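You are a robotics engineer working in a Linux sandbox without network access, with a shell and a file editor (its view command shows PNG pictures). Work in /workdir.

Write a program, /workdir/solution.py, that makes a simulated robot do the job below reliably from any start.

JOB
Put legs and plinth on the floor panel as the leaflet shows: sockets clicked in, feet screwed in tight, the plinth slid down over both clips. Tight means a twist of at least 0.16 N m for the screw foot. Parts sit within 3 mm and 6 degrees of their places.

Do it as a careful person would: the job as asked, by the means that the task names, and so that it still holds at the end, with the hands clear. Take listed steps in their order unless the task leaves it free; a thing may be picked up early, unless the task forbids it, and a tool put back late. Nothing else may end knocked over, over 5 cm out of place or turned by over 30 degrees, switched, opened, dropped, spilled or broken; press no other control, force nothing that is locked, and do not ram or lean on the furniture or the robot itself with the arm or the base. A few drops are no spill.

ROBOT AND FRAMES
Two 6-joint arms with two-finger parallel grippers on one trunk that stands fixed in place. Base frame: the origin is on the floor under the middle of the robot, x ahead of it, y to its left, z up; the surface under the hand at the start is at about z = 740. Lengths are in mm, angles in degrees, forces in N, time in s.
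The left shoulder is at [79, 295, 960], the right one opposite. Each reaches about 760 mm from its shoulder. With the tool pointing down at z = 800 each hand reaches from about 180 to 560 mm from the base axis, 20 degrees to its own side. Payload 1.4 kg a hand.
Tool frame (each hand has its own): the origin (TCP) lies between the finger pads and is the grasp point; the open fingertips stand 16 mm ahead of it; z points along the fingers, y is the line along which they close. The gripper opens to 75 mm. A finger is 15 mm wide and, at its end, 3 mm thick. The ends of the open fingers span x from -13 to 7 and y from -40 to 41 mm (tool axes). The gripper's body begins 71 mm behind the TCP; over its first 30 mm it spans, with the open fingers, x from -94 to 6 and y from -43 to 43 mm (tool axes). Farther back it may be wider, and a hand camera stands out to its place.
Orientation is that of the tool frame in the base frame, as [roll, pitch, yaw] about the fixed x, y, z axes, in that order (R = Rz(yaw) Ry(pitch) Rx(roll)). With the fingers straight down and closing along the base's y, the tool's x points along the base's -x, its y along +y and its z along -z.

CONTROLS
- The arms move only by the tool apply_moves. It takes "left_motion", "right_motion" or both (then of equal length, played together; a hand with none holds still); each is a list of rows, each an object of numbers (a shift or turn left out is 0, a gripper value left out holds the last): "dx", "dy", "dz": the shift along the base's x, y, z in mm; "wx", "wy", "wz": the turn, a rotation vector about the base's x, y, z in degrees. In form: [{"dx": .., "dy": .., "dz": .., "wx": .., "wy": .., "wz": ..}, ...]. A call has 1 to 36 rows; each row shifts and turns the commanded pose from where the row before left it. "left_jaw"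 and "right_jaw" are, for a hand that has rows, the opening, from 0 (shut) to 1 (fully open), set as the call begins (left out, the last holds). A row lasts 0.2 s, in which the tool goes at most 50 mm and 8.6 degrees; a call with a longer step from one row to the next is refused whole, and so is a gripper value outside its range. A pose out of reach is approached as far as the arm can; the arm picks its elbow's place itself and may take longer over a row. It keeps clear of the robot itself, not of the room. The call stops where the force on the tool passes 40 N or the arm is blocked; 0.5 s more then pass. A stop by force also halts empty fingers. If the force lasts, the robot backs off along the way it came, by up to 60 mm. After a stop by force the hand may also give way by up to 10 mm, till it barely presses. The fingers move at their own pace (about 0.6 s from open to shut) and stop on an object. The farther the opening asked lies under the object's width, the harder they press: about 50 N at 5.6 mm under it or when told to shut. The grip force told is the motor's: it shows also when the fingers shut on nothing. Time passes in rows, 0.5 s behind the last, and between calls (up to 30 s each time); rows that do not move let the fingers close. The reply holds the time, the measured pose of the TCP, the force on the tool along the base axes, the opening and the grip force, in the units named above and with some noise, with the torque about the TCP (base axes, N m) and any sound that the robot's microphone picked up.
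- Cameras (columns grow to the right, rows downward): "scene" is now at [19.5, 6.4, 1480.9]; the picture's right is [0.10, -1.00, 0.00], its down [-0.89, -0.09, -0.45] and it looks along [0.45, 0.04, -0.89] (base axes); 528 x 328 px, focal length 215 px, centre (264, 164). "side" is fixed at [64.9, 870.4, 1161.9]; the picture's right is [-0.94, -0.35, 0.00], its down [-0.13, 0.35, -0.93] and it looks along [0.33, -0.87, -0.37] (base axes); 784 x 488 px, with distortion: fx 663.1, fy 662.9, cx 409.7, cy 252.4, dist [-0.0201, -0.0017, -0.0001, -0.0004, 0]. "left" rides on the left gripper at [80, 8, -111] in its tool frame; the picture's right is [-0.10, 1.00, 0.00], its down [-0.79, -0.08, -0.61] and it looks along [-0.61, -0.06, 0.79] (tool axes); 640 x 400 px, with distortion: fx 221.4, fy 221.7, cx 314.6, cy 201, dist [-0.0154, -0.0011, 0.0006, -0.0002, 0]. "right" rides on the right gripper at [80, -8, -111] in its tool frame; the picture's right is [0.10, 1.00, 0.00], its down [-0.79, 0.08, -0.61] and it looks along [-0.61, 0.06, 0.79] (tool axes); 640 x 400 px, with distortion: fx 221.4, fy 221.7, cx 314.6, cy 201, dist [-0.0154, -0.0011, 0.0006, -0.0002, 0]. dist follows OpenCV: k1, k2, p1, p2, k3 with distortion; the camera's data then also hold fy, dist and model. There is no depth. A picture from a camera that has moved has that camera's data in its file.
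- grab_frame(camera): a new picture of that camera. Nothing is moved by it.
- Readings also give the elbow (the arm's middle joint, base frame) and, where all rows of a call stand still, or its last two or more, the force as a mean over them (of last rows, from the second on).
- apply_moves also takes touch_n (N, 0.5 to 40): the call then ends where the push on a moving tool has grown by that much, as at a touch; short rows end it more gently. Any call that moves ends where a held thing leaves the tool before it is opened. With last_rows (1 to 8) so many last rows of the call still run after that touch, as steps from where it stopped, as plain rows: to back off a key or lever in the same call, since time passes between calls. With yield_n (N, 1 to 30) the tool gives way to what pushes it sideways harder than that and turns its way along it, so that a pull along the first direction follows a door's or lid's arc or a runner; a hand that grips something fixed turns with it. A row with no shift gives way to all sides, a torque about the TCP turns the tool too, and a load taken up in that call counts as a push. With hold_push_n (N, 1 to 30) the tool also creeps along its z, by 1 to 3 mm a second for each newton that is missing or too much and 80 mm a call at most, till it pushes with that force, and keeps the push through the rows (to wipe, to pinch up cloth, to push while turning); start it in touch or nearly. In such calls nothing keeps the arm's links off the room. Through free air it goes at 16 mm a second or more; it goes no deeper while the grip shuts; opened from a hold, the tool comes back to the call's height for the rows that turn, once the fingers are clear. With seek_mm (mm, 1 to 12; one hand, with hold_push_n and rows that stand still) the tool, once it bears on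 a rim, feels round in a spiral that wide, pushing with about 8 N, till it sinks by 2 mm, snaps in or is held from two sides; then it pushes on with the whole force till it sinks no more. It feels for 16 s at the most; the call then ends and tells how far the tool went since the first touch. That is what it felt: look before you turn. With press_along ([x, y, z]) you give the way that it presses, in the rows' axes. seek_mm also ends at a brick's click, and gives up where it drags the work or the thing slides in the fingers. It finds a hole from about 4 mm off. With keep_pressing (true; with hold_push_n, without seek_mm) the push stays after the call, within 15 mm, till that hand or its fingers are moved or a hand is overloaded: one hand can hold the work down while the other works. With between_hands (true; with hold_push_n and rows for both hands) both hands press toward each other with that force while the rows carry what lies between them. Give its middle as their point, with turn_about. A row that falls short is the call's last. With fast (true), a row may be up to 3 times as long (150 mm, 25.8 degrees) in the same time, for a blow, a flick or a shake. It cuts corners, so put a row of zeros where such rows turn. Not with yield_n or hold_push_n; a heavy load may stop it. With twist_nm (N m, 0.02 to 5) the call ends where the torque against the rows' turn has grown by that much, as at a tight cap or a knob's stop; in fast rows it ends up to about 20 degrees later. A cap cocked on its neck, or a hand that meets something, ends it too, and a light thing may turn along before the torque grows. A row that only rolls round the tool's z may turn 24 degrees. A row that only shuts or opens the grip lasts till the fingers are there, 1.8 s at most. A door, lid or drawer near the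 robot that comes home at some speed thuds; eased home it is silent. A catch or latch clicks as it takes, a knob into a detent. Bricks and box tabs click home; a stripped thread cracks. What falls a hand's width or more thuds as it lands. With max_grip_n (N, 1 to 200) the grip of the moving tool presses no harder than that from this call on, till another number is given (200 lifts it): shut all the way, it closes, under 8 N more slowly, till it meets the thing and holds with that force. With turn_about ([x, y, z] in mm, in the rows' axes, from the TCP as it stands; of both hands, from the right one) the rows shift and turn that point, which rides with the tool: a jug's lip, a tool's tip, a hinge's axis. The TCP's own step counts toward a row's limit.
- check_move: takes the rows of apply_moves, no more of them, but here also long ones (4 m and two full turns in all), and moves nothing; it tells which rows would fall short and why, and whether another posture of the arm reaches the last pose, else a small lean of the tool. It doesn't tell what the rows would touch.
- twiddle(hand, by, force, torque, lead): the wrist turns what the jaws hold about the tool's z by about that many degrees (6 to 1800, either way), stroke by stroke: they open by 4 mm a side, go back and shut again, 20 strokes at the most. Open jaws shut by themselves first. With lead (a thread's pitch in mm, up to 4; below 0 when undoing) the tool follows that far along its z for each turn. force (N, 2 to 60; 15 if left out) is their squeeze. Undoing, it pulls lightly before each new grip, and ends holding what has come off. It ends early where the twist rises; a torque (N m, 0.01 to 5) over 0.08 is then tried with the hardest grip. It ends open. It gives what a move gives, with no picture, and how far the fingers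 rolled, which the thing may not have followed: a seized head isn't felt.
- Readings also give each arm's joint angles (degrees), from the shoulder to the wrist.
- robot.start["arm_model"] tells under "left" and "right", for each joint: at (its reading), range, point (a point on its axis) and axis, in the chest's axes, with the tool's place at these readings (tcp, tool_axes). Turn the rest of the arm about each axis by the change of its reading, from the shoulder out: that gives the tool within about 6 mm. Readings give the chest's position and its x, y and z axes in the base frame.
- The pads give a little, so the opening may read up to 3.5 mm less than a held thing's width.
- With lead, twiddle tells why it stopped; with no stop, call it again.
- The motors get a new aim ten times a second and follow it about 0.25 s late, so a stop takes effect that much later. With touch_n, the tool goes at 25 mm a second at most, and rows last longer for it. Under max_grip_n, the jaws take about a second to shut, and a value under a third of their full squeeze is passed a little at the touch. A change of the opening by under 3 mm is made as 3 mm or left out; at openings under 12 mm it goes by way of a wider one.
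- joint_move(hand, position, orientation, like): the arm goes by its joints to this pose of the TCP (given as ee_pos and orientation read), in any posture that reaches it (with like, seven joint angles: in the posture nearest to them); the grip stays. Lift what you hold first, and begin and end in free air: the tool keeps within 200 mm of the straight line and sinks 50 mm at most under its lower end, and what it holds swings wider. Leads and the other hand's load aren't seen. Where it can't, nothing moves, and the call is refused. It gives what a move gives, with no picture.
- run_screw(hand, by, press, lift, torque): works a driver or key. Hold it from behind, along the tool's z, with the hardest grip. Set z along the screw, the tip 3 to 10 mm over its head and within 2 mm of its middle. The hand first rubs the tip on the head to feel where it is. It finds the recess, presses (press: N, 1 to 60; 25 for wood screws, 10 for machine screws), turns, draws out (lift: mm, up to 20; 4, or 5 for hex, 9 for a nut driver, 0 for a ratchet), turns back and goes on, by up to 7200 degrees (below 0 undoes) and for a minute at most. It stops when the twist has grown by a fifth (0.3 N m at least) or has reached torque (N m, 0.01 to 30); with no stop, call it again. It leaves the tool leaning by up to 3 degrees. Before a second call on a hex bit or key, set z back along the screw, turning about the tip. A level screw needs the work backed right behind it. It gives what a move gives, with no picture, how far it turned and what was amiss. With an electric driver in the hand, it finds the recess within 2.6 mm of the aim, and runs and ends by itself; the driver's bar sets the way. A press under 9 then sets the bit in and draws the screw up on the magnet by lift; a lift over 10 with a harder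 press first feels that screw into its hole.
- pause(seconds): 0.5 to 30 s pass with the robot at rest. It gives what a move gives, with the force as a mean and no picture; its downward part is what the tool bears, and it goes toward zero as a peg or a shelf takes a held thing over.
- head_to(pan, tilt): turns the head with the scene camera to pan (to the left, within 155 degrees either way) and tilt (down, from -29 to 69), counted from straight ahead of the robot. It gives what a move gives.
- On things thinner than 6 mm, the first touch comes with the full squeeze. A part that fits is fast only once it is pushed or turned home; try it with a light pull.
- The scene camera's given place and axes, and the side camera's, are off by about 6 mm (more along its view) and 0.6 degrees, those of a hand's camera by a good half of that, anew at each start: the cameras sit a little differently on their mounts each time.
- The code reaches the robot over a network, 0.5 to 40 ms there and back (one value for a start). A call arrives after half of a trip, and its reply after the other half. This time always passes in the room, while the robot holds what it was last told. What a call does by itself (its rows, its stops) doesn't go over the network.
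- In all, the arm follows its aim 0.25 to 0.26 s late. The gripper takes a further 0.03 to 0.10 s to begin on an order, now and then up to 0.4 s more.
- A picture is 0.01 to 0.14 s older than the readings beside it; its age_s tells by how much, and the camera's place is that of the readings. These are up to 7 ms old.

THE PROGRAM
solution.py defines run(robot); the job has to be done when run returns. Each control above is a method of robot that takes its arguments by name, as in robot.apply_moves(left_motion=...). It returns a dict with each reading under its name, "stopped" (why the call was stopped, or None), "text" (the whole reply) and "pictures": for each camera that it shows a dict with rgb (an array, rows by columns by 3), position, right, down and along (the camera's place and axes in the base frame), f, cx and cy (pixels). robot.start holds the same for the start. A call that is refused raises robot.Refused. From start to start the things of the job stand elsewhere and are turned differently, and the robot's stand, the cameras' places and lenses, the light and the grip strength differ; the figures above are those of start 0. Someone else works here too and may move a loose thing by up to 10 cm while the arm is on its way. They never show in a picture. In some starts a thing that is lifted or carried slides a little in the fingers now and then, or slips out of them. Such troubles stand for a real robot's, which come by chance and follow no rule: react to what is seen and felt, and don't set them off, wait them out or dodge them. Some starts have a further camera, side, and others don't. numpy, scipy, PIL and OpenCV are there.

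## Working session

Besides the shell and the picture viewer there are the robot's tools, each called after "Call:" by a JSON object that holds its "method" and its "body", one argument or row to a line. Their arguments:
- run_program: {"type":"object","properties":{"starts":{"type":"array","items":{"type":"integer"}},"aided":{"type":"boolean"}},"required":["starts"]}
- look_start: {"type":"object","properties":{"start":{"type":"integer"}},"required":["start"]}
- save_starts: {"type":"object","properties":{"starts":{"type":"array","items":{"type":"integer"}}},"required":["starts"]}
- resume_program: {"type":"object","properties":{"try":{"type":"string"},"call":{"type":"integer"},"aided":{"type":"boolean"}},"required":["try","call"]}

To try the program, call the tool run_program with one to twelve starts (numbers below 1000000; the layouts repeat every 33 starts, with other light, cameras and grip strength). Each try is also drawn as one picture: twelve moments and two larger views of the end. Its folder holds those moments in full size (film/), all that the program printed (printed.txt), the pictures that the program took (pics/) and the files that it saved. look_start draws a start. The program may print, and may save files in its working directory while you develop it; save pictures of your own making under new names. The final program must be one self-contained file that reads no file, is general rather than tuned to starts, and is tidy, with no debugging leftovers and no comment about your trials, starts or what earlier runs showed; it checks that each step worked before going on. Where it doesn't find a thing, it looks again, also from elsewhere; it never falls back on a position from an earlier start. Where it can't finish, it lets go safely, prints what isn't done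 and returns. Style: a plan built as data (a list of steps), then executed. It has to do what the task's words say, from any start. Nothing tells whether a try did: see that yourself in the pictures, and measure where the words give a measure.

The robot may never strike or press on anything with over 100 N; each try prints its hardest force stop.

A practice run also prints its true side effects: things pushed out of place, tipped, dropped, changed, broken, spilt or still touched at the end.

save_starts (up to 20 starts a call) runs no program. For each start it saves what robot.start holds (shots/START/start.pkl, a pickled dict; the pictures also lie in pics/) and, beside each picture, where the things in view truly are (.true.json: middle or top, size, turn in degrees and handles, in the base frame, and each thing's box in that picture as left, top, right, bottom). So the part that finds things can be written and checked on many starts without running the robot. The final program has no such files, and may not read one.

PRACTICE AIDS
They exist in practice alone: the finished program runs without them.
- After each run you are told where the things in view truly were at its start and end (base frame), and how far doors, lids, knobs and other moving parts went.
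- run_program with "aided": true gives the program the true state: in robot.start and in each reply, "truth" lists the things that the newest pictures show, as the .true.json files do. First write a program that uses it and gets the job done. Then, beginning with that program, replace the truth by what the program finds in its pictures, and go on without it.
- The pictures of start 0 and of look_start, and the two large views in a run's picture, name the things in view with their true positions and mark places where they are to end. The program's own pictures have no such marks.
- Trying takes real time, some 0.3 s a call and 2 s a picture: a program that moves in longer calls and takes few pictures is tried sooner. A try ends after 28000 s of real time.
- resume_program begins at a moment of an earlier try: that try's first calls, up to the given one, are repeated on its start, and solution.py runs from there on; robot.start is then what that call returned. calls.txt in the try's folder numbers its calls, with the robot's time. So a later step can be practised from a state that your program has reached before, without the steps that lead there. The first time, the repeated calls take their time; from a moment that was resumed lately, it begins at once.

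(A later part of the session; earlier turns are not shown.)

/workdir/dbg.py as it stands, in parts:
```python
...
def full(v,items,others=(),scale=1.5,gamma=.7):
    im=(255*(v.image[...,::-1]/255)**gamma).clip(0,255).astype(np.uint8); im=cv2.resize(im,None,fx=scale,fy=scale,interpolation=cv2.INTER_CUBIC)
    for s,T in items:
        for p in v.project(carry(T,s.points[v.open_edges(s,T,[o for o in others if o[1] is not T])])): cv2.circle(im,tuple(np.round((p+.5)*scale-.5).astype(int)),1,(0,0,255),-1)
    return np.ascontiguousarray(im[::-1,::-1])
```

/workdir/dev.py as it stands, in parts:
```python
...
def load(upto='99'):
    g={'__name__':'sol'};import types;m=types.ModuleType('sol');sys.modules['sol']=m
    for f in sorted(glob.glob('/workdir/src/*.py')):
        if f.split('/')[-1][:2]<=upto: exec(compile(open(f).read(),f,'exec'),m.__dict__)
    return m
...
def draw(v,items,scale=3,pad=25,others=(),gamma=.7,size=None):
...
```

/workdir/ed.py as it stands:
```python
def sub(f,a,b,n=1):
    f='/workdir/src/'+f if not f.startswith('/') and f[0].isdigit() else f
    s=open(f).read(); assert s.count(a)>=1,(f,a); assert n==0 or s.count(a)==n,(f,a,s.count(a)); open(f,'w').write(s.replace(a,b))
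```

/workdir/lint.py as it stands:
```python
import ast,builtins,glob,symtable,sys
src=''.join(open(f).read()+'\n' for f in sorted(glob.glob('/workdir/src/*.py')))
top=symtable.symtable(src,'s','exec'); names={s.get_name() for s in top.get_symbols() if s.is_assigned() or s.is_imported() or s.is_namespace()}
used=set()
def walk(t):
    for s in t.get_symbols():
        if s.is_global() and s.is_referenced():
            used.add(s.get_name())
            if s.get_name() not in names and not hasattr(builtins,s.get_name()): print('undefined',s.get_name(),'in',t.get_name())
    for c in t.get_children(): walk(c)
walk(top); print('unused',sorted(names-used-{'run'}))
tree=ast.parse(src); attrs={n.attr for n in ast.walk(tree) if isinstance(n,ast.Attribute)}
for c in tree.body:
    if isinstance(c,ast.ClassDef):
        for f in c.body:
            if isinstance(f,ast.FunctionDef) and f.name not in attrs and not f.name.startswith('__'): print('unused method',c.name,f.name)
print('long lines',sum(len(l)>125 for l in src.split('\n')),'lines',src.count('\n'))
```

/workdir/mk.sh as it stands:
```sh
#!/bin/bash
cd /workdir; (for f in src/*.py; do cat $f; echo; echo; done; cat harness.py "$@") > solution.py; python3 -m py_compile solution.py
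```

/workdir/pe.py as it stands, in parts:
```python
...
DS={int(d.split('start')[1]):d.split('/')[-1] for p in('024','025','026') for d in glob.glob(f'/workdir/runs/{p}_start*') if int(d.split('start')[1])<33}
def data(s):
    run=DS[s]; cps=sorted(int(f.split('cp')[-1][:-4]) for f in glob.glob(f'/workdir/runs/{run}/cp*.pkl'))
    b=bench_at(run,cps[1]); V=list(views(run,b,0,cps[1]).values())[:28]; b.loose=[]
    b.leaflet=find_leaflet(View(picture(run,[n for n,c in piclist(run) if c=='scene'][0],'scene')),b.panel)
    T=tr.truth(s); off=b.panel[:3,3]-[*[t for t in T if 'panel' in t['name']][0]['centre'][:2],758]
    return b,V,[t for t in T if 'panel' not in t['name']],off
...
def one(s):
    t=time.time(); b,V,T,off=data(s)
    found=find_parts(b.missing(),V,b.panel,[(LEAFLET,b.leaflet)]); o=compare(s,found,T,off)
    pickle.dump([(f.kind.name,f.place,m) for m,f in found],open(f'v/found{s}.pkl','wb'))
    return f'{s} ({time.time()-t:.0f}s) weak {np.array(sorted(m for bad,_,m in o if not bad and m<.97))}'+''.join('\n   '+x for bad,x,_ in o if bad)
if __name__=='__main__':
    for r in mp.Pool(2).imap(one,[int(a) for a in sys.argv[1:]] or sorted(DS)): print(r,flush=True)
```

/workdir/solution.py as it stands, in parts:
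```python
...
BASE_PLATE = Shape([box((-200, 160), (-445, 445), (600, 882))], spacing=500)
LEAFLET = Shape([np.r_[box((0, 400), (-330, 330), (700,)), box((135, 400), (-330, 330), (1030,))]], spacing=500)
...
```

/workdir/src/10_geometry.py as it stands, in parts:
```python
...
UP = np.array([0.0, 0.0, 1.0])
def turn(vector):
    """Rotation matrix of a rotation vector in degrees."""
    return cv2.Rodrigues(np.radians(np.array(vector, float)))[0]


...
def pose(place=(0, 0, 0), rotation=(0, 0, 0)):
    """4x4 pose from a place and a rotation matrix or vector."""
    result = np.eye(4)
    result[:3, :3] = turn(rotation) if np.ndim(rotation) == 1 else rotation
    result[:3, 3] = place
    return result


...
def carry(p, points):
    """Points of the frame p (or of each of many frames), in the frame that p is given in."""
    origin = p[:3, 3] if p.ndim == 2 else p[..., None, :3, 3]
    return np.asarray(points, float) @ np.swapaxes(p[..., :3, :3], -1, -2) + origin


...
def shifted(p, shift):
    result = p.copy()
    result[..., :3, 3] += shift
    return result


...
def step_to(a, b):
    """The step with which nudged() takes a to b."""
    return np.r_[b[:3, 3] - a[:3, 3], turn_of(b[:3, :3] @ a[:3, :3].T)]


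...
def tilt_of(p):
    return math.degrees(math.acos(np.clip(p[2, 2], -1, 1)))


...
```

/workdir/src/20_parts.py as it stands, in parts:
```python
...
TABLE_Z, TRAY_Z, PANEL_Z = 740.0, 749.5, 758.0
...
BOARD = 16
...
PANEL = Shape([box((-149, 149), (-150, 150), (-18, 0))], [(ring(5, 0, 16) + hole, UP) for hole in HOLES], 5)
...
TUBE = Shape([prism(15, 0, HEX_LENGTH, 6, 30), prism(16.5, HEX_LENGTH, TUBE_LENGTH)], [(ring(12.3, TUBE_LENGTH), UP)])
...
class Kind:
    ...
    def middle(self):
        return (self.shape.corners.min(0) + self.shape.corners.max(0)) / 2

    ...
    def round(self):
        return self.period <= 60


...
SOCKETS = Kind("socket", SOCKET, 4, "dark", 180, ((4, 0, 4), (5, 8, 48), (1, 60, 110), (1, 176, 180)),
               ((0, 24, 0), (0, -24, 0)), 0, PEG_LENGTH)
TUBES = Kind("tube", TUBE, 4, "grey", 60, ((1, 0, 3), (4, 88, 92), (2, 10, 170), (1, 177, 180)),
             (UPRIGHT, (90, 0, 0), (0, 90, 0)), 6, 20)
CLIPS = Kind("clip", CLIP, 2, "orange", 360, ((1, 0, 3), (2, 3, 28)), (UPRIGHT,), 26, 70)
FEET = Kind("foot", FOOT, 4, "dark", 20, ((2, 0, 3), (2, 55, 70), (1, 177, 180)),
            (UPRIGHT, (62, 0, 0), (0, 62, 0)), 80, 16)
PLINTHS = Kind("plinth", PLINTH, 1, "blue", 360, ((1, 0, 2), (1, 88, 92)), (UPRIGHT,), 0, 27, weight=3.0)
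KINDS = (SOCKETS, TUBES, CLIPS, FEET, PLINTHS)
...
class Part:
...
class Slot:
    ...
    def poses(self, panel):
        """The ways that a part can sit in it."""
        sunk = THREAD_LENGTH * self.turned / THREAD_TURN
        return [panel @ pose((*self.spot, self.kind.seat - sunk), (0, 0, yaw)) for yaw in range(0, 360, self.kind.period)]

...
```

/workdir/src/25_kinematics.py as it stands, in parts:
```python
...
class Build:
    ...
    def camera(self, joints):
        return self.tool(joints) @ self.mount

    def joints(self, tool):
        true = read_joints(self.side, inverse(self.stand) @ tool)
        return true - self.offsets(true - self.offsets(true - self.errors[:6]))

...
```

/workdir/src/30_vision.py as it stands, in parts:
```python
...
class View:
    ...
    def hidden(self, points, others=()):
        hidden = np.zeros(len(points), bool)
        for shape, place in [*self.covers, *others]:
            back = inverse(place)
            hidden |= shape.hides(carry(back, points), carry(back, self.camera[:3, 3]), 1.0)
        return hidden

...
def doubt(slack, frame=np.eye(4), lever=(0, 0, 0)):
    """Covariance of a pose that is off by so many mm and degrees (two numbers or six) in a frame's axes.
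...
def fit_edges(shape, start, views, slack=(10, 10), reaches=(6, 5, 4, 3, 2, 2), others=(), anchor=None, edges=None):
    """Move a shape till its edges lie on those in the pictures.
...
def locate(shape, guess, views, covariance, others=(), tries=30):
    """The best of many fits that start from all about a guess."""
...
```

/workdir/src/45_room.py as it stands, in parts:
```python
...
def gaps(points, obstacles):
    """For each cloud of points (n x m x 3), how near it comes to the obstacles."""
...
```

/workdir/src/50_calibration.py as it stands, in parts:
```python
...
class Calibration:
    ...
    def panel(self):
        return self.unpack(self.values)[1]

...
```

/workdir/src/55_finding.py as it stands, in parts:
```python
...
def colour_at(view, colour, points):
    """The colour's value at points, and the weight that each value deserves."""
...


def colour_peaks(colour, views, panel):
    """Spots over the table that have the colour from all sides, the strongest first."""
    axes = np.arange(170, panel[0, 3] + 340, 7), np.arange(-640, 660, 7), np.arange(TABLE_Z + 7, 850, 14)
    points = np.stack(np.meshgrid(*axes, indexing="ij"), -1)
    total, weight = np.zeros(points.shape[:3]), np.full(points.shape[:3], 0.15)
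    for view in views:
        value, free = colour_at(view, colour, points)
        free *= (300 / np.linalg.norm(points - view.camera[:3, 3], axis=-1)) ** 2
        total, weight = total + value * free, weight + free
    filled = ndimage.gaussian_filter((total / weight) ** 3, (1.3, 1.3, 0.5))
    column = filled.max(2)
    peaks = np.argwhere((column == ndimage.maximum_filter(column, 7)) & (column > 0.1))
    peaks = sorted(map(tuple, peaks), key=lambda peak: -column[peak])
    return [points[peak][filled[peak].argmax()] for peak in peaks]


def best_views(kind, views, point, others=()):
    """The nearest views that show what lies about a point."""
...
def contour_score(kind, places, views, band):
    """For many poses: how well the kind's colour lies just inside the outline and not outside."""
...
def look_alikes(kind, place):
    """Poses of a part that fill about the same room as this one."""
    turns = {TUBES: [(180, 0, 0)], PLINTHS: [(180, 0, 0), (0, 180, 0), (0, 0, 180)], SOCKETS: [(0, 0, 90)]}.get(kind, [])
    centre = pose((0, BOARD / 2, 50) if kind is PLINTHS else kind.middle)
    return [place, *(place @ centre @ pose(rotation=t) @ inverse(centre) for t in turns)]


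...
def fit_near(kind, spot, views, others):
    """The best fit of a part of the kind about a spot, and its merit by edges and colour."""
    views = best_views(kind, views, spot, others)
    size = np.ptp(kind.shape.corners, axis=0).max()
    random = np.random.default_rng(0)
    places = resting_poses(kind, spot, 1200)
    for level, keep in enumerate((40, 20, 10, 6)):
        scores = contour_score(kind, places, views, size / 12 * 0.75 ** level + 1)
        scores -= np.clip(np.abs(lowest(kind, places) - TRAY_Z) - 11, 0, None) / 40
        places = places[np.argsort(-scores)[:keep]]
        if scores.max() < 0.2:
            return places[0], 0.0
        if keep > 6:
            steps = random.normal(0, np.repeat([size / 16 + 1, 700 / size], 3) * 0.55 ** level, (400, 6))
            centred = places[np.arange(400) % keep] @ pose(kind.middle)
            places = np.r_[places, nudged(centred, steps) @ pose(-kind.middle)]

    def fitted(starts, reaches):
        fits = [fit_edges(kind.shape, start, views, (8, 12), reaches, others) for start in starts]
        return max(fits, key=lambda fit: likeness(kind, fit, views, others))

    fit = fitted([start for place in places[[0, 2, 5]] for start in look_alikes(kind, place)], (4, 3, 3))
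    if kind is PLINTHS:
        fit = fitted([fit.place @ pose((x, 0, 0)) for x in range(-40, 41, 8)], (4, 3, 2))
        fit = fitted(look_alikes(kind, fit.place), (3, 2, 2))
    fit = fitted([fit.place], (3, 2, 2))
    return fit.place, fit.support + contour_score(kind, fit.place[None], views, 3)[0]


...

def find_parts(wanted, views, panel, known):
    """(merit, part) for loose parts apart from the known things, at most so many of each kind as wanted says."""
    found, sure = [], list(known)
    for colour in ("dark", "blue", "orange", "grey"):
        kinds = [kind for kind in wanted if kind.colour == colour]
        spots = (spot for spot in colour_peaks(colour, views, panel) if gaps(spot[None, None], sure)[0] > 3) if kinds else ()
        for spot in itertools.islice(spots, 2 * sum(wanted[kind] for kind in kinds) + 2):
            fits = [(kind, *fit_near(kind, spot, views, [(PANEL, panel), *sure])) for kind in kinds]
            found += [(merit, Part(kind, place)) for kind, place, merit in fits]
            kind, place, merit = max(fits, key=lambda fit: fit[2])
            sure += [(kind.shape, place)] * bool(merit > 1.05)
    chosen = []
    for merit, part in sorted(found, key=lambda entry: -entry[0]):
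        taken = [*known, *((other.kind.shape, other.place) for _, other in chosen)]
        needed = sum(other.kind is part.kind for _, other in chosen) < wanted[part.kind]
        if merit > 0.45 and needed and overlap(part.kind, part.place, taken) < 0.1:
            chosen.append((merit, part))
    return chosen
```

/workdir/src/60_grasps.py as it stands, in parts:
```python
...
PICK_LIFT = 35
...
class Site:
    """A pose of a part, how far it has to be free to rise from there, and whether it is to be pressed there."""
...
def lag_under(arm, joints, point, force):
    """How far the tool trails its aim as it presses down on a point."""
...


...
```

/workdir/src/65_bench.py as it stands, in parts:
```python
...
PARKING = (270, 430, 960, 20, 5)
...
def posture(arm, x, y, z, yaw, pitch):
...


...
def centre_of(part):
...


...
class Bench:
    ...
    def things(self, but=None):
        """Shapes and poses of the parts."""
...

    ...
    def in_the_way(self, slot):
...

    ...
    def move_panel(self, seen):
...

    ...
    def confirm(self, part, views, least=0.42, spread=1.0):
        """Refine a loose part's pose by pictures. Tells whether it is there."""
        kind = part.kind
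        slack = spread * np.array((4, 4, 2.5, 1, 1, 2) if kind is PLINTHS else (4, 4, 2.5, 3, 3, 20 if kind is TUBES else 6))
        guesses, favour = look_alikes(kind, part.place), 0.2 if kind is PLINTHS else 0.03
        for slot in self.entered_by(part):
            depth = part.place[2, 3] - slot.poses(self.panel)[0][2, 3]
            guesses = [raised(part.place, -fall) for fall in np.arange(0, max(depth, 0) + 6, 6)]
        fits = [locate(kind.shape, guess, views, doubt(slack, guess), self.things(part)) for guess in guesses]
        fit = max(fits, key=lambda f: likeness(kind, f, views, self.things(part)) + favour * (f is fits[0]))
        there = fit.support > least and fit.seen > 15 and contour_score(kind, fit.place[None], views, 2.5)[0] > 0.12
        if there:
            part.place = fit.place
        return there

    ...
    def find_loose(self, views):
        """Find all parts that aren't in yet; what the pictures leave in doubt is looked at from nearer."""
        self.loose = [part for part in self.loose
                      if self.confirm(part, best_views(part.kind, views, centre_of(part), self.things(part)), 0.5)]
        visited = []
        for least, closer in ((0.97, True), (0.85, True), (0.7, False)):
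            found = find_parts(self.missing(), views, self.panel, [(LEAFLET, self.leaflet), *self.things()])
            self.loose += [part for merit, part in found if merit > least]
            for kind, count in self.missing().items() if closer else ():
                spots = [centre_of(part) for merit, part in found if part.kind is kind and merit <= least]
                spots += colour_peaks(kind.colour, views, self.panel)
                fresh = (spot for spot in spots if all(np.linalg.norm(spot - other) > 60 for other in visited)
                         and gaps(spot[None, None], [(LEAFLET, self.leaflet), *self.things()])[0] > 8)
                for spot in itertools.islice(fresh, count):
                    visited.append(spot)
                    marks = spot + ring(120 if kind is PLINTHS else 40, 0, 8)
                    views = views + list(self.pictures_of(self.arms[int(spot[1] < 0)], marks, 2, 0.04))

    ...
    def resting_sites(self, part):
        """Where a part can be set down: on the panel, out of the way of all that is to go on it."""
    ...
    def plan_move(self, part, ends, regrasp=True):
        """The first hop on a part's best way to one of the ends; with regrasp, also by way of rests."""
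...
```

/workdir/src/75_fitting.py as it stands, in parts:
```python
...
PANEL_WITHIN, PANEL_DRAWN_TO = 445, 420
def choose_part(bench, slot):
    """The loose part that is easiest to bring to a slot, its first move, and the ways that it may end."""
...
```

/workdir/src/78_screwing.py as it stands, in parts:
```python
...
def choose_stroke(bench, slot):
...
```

View /workdir/v/a.png

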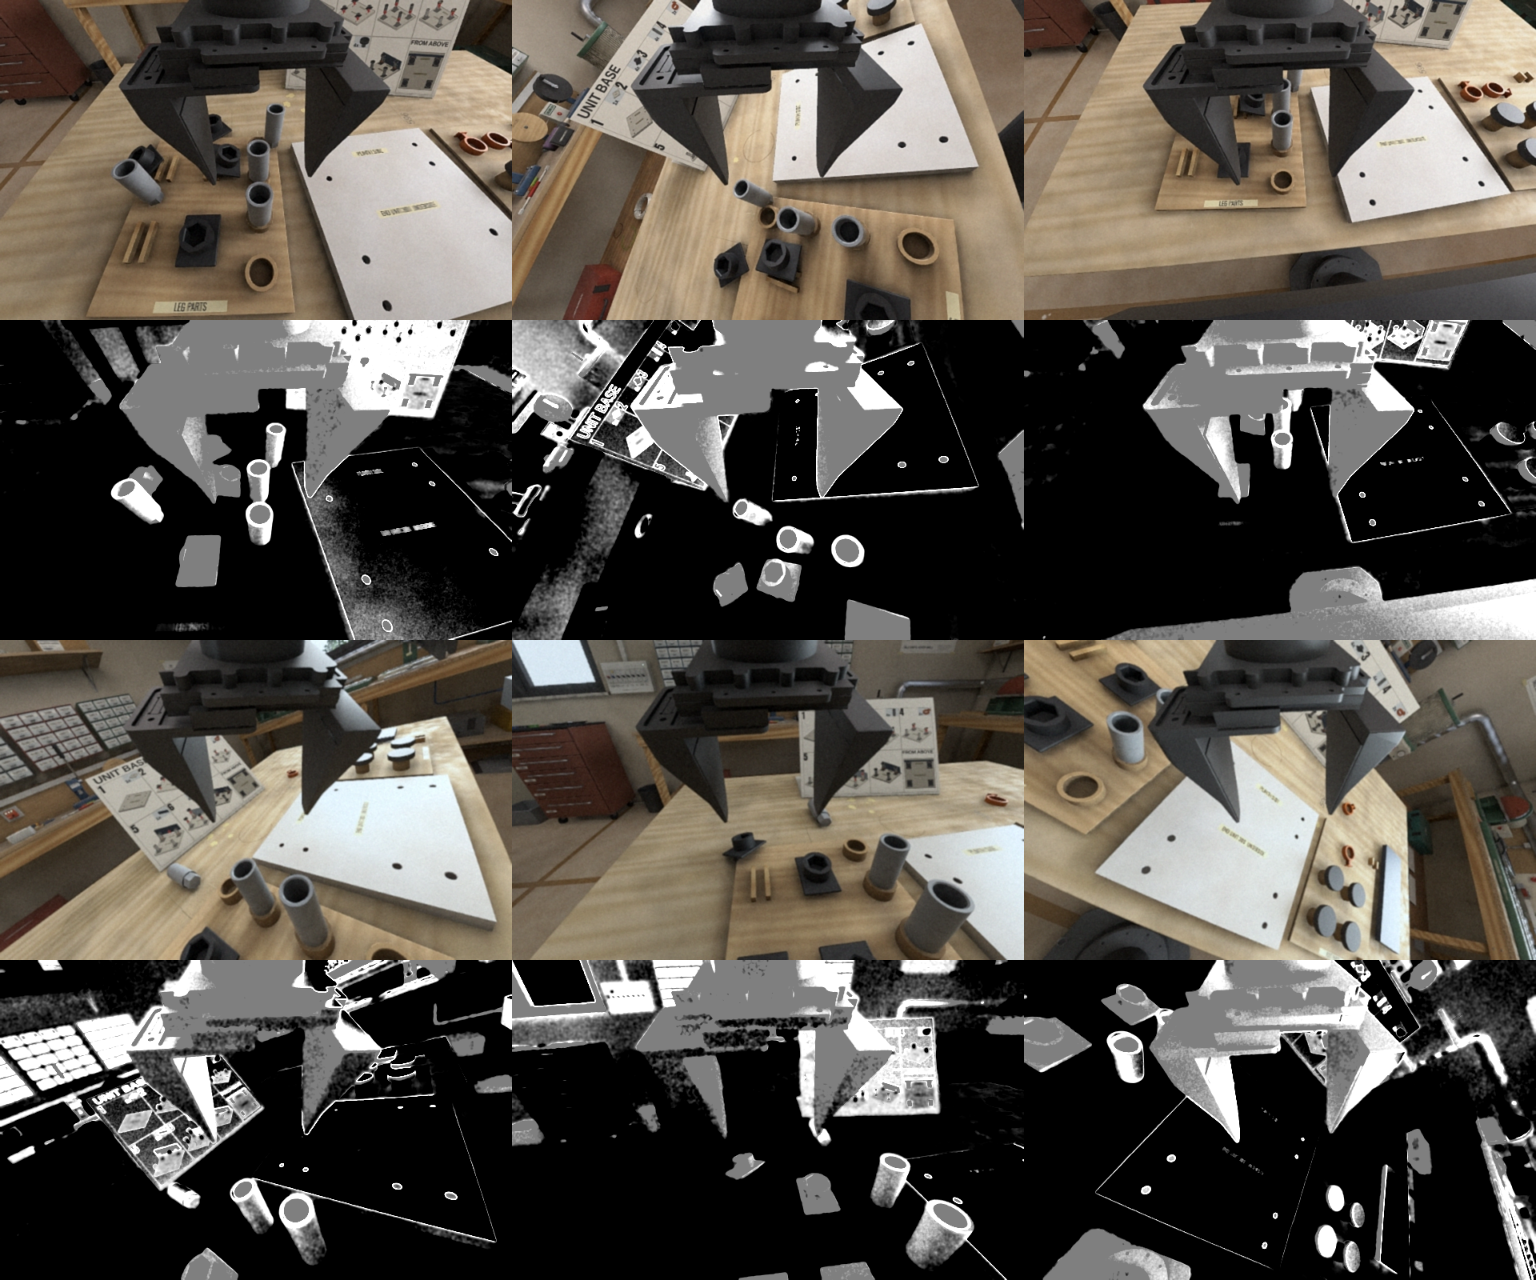

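```bash
cd /workdir && python3 - <<'E'
from ed import sub
sub('55_finding.py','''def colour_peaks(colour, views, panel):
    """Spots over the table that have the colour from all sides, the strongest first."""
    axes = np.arange(170, panel[0, 3] + 340, 7), np.arange(-640, 660, 7), np.arange(TABLE_Z + 7, 850, 14)
    points = np.stack(np.meshgrid(*axes, indexing="ij"), -1)
    total, weight = np.zeros(points.shape[:3]), np.full(points.shape[:3], 0.15)
    for view in views:
        value, free = colour_at(view, colour, points)
        free *= (300 / np.linalg.norm(points - view.camera[:3, 3], axis=-1)) ** 2
''','''def colour_peaks(colour, views, leaflet):
    """Spots over the table that have the colour from all sides, the strongest first."""
    axes = np.arange(180, leaflet[0, 3] + 20, 7), np.arange(-640, 660, 7), np.arange(TABLE_Z + 7, 850, 14)
    points = np.stack(np.meshgrid(*axes, indexing="ij"), -1)
    total, weight = np.zeros(points.shape[:3]), np.full(points.shape[:3], 0.15)
    for view in views:
        value, free = colour_at(view, colour, points)
        sight = points - view.camera[:3, 3]
        free *= (300 / np.linalg.norm(sight, axis=-1)) ** 2
        misled = view.hidden((points + 3 * sight)[value > 0.2], [(LEAFLET, leaflet), (BASE_PLATE, pose())])
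        free[value > 0.2] *= np.where(misled, 0.1, 1)
''')
sub('55_finding.py','''def find_parts(wanted, views, panel, known):''','''def find_parts(wanted, views, panel, leaflet, known):''')
sub('55_finding.py','''    found, sure = [], list(known)
    for colour in ("dark", "blue", "orange", "grey"):
        kinds = [kind for kind in wanted if kind.colour == colour]
        spots = (spot for spot in colour_peaks(colour, views, panel) if gaps(spot[None, None], sure)[0] > 3) if kinds else ()
        for spot in itertools.islice(spots, 2 * sum(wanted[kind] for kind in kinds) + 2):
            fits = [(kind, *fit_near(kind, spot, views, [(PANEL, panel), *sure])) for kind in kinds]
            found += [(merit, Part(kind, place)) for kind, place, merit in fits]
            kind, place, merit = max(fits, key=lambda fit: fit[2])
            sure += [(kind.shape, place)] * bool(merit > 1.05)
''','''    known = [(LEAFLET, leaflet), *known]
    found, sure, lacking = [], list(known), dict(wanted)
    for colour in ("dark", "blue", "orange", "grey"):
        kinds = [kind for kind in wanted if kind.colour == colour]
        spots = colour_peaks(colour, views, leaflet) if kinds else ()
        unexplained = (spot for spot in spots if gaps(spot[None, None], sure)[0] > 3)
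        for spot in itertools.islice(unexplained, 2 * sum(wanted[kind] for kind in kinds) + 4):
            fits = [(kind, *fit_near(kind, spot, views, [(PANEL, panel), *sure])) for kind in kinds]
            found += [(merit, Part(kind, place)) for kind, place, merit in fits]
            kind, place, merit = max(fits, key=lambda fit: fit[2])
            if merit > 1.05:
                sure.append((kind.shape, place))
                lacking[kind] -= 1
            if all(lacking[kind] <= 0 for kind in kinds):
                break
''')
sub('55_finding.py','''    turns = {TUBES: [(180, 0, 0)], PLINTHS: [(180, 0, 0), (0, 180, 0), (0, 0, 180)], SOCKETS: [(0, 0, 90)]}.get(kind, [])
    centre = pose((0, BOARD / 2, 50) if kind is PLINTHS else kind.middle)
''','''    turns = {SOCKETS: [(0, 0, yaw) for yaw in (45, 90, 135)], TUBES: [(180, 0, 0)],
             CLIPS: [(0, 0, yaw) for yaw in range(30, 360, 30)], FEET: [],
             PLINTHS: [(180, 0, 0), (0, 180, 0), (0, 0, 180)]}[kind]
    centre = pose((0, BOARD / 2 * (kind is PLINTHS), kind.middle[2]))
''')
sub('55_finding.py','''    fit = fitted([start for place in places[[0, 2, 5]] for start in look_alikes(kind, place)], (4, 3, 3))
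    if kind is PLINTHS:
        fit = fitted([fit.place @ pose((x, 0, 0)) for x in range(-40, 41, 8)], (4, 3, 2))
        fit = fitted(look_alikes(kind, fit.place), (3, 2, 2))
''','''    fit = fitted(places, (5, 4, 3, 3))
    if kind is PLINTHS:
        fit = fitted([fit.place @ pose((x, 0, 0)) for x in range(-40, 41, 8)], (4, 3, 2))
    fit = fitted(look_alikes(kind, fit.place), (4, 3, 3))
''')
sub('65_bench.py',"self.panel, [(LEAFLET, self.leaflet), *self.things()])\n","self.panel, self.leaflet, self.things())\n")
sub('65_bench.py',"colour_peaks(kind.colour, views, self.panel)","colour_peaks(kind.colour, views, self.leaflet)")
sub('65_bench.py','''        fits = [locate(kind.shape, guess, views, doubt(slack, guess), self.things(part)) for guess in guesses]
''','''        fits = [locate(kind.shape, guess, views, doubt(slack, guess), self.things(part), 60 // len(guesses))
                for guess in guesses]
''')
sub('pe.py',"[(LEAFLET,b.leaflet)]); o=","b.leaflet,[]); o=")
E
cat > q1.py <<'E'
from pe import *
ims=[]
for s,c in ((20,(424,272,795)),):
    b,V,T,off=data(s); c=np.array(c)+off
    t=time.time(); P=colour_peaks('grey',V,b.leaflet); print(time.time()-t,[(p-off).round().astype(int).tolist() for p in P])
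    p=min(P,key=lambda p:np.linalg.norm(p-c)); pl,m=fit_near(TUBES,p,V,[]); print(carry(pl,TUBES.middle)-c,tilt_of(pl),m)
    W=best_views(TUBES,V,p); T0=pose(c-45*UP); f=fit_edges(TUBE,T0,W,(8,12),(4,3,3,2)); print(f.support,step_to(T0,f.place),contour_score(TUBES,np.array([T0,f.place,pl]),W,3))
    ims+=[draw(v,[(TUBE,T0)],size=300) for v in W]+[draw(v,[(TUBE,pl)],size=300) for v in W]
mos(ims,5)
E
python3 q1.py
```

```text
2.5568971633911133 [[377, -264, 775], [454, -173, 789], [314, 478, 761], [461, -264, 775], [377, -173, 775], [489, 268, 817], [699, 289, 747], [419, 268, 831], [601, 457, 775], [832, 135, 803], [797, -68, 845], [790, 9, 747], [797, 79, 747], [524, 352, 761], [825, 212, 803], [846, -47, 831], [405, -418, 761], [482, -509, 761], [517, -509, 761], [405, -509, 747], [846, 275, 789], [832, 72, 803], [391, 352, 775], [692, -432, 761], [405, 443, 761], [713, -460, 747], [475, -411, 761]]
[ 1.96 -1.02 -1.18] 0.5881872666731356 1.046913565290813
0.552589009868001 [ 2.43 -1.08 -1.2   0.   -0.6  -1.13] [0.45 0.49 0.49]
```

View /workdir/v/a.png

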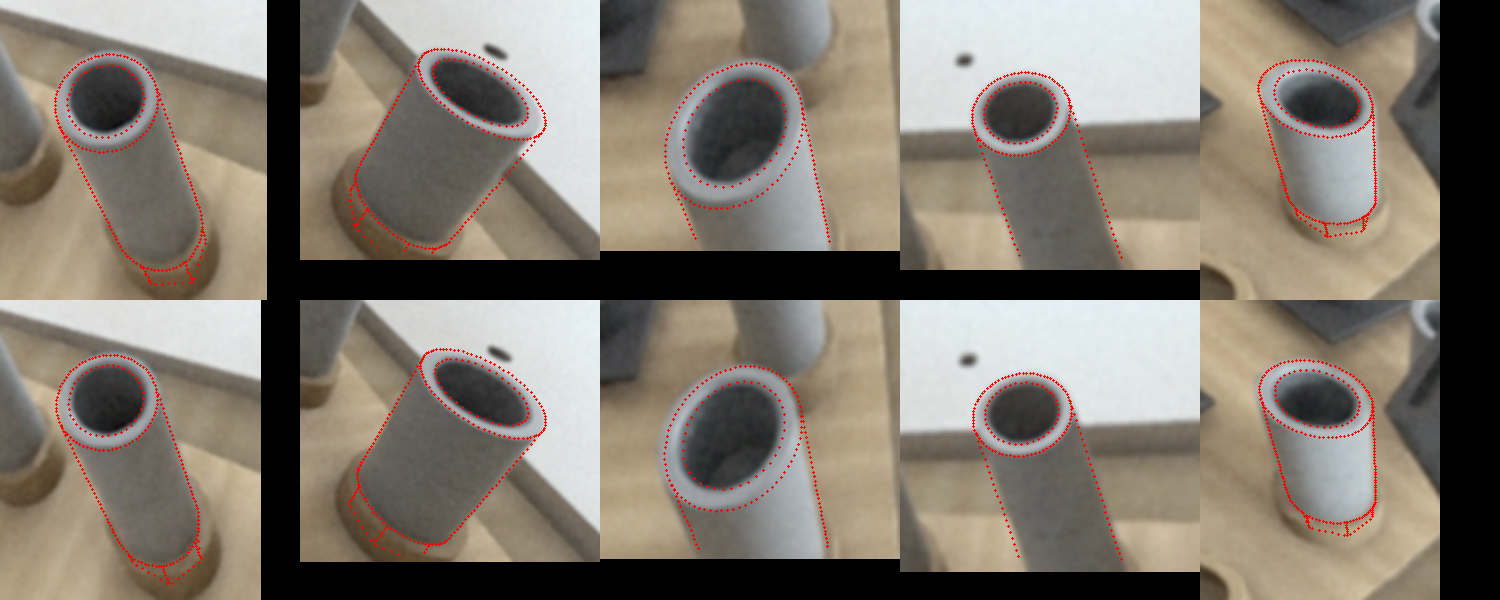

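```bash
cd /workdir && python3 - <<'E'
from ed import sub
sub('20_parts.py',"((1, 0, 3), (4, 88, 92), (2, 10, 170), (1, 177, 180))","((2, 0, 3), (4, 88, 92), (2, 10, 170), (1, 177, 180))")
E
cat > pl.py <<'E'
from pe import *
def tiltpose(kind,t,off,rng):
    """pose from truth for things the finder lacks"""
    R=turn(UP*(t['yaw']+180*(kind in (CLIPS,PLINTHS))))@turn((t['tilt'],0,0) if kind is not SOCKETS else (0,t['tilt'],0))
    return pose(np.array(t['centre'])+off-R@kind.middle,R)
def setup(s):
    b,V,T,off=data(s); K={k.name:k for k in KINDS}
    b.loose=[Part(K[n],p) for n,p,m in pickle.load(open(f'v/found{s}.pkl','rb')) if m>.7]
    for a in b.arms: a.joints=a.aim=posture(a,*PARKING)
    return b
def sim(s):
    t0=time.time(); b=setup(s); out=[]
    first,*so=sorted(b.slots[:4],key=lambda sl:sl.poses(b.panel)[0][0,3])
    def chain(part,move,ends):
        txt=''
        for k in range(4):
            tool=part.place@move.grasp
            txt+=f'{move.arm.name[0]}{move.cost:.0f}'+('' if move.last else '>'); part.place=move.goal
            if move.last: return txt
            move=b.plan_move(part,ends)
            if move is None: return txt+'NONE'
        return txt+'LOOP'
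    for slot in [first]+so+b.slots[4:]:
        try:
            for p in b.in_the_way(slot):
                ends=b.resting_sites(p); m=b.plan_move(p,ends,False); out.append('aside:'+(chain(p,m,ends) if m else 'NONE'))
            part,move,ends=choose_part(b,slot); out.append(slot.name.replace('the ','')[0]+':'+chain(part,move,ends)); b.loose.remove(part); slot.part=part
            if slot.kind is SOCKETS:
                tool=part.place@move.grasp
                if move.last: out[-1]+=f'(lag{lag_under(move.arm,move.arm.build.joints(tool),part.place[:3,3],30):.0f})'
            if slot is first and b.panel[0,3]>PANEL_WITHIN:
                goal=shifted(part.place,(PANEL_DRAWN_TO-b.panel[0,3],0,0)); m=b.plan_move(part,[Site(goal,PICK_LIFT,True)],False); out.append('draw:'+(f'{m.arm.name[0]}{m.cost:.0f}' if m else 'NONE')); b.move_panel(shifted(b.panel,(PANEL_DRAWN_TO-b.panel[0,3],0,0)))
            if slot.kind is FEET:
                st=choose_stroke(b,slot); out[-1]+=f'[{st.arm.name[0]}{st.pitch},{st.first-st.last}]'
        except Setback as e:
            out.append(f'\n     FAIL {slot.name}: {e} '+str([(centre_of(p).round().tolist(),round(tilt_of(p.place))) for p in b.loose if p.kind is slot.kind])+'\n    ')
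            c=[p for p in b.loose if p.kind is slot.kind]
            if c: b.loose.remove(c[0]); slot.part=c[0]; c[0].place=slot.poses(b.panel)[0]
    return f'{s} x{b.panel[0,3]:.0f} ({time.time()-t0:.0f}s) '+' '.join(out)
if __name__=='__main__':
    for r in mp.Pool(2).imap(sim,[int(a) for a in sys.argv[1:]] or sorted(DS)): print(r,flush=True)
E
(python3 pe.py > v/pe.txt 2>&1; python3 pl.py > v/pl.txt 2>&1; touch v/done) > /dev/null 2>&1 &
cd /workdir; ./mk.sh; python3 lint.py
```

```text
unused []
long lines 3 lines 2144
```

Call:
{"method": "run_program", "body": {
  "starts": [0,1,2,4,6,8,9,13,15,17,23,26],
  "aided": true
}}

```text
start 0: the simulator could not run this start; take another

start 1: the simulator could not run this start; take another

start 2: the simulator could not run this start; take another

start 4: the simulator could not run this start; take another

start 6: the simulator could not run this start; take another

start 8: the simulator could not run this start; take another

start 9: the simulator could not run this start; take another

start 13: the simulator could not run this start; take another

start 15: the simulator could not run this start; take another

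start 17: the simulator could not run this start; take another

start 23: the program ran to its end; ended at 754 s after 342 calls; force stops 0; side effects: none; picture: runs/029_start23/film.png
truly, at the start (base frame, mm): floor panel middle [427.0, 48.0, 749.0], turned -7.0 degrees; leg tube middle [321.0, 431.0, 794.0], turned 78.0 degrees; plinth clip middle [671.0, -181.0, 747.0], turned -106.0 degrees; leg tube middle [390.0, 282.0, 794.0], turned -74.0 degrees; plinth clip middle [537.0, -215.0, 756.0], turned 158.0 degrees; leg tube middle [522.0, 325.0, 794.0], turned -121.0 degrees; leg tube middle [605.0, 279.0, 794.0], turned -21.0 degrees; short plinth middle [458.0, -381.0, 799.0], turned 156.0 degrees; leg socket middle [424.0, 489.0, 765.0], turned 88.0 degrees; leg socket middle [583.0, 456.0, 767.0], turned 176.0 degrees; leg socket middle [395.0, 358.0, 768.0], turned -90.0 degrees; leg socket middle [616.0, 355.0, 763.0], turned 124.0 degrees; screw foot middle [368.0, -173.0, 771.0], turned -90.0 degrees; screw foot middle [368.0, -260.0, 771.0], turned -90.0 degrees; screw foot middle [455.0, -173.0, 771.0], turned -90.0 degrees; screw foot middle [455.0, -260.0, 771.0], turned -90.0 degrees
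truly, at the end (base frame, mm): floor panel middle [427.0, 48.0, 749.0], turned -7.0 degrees; leg tube middle [541.0, 114.0, 809.0], turned 51.0 degrees; plinth clip middle [671.0, -181.0, 747.0], turned -106.0 degrees; leg tube middle [332.0, 140.0, 809.0], turned -127.0 degrees; plinth clip middle [537.0, -215.0, 756.0], turned 158.0 degrees; leg tube middle [310.0, -39.0, 809.0], turned 173.0 degrees; leg tube middle [605.0, 279.0, 794.0], turned -21.0 degrees; short plinth middle [458.0, -381.0, 799.0], turned 156.0 degrees; leg socket middle [333.0, 140.0, 766.0], turned -7.0 degrees; leg socket middle [519.0, -65.0, 767.0], turned -7.0 degrees; leg socket middle [310.0, -38.0, 766.0], turned 173.0 degrees; leg socket middle [541.0, 114.0, 766.0], turned 173.0 degrees; screw foot middle [368.0, -173.0, 771.0], turned -90.0 degrees; screw foot middle [368.0, -260.0, 771.0], turned -90.0 degrees; screw foot middle [455.0, -173.0, 771.0], turned -90.0 degrees; screw foot middle [455.0, -260.0, 771.0], turned -90.0 degrees

start 26: the simulator could not run this start; take another
```

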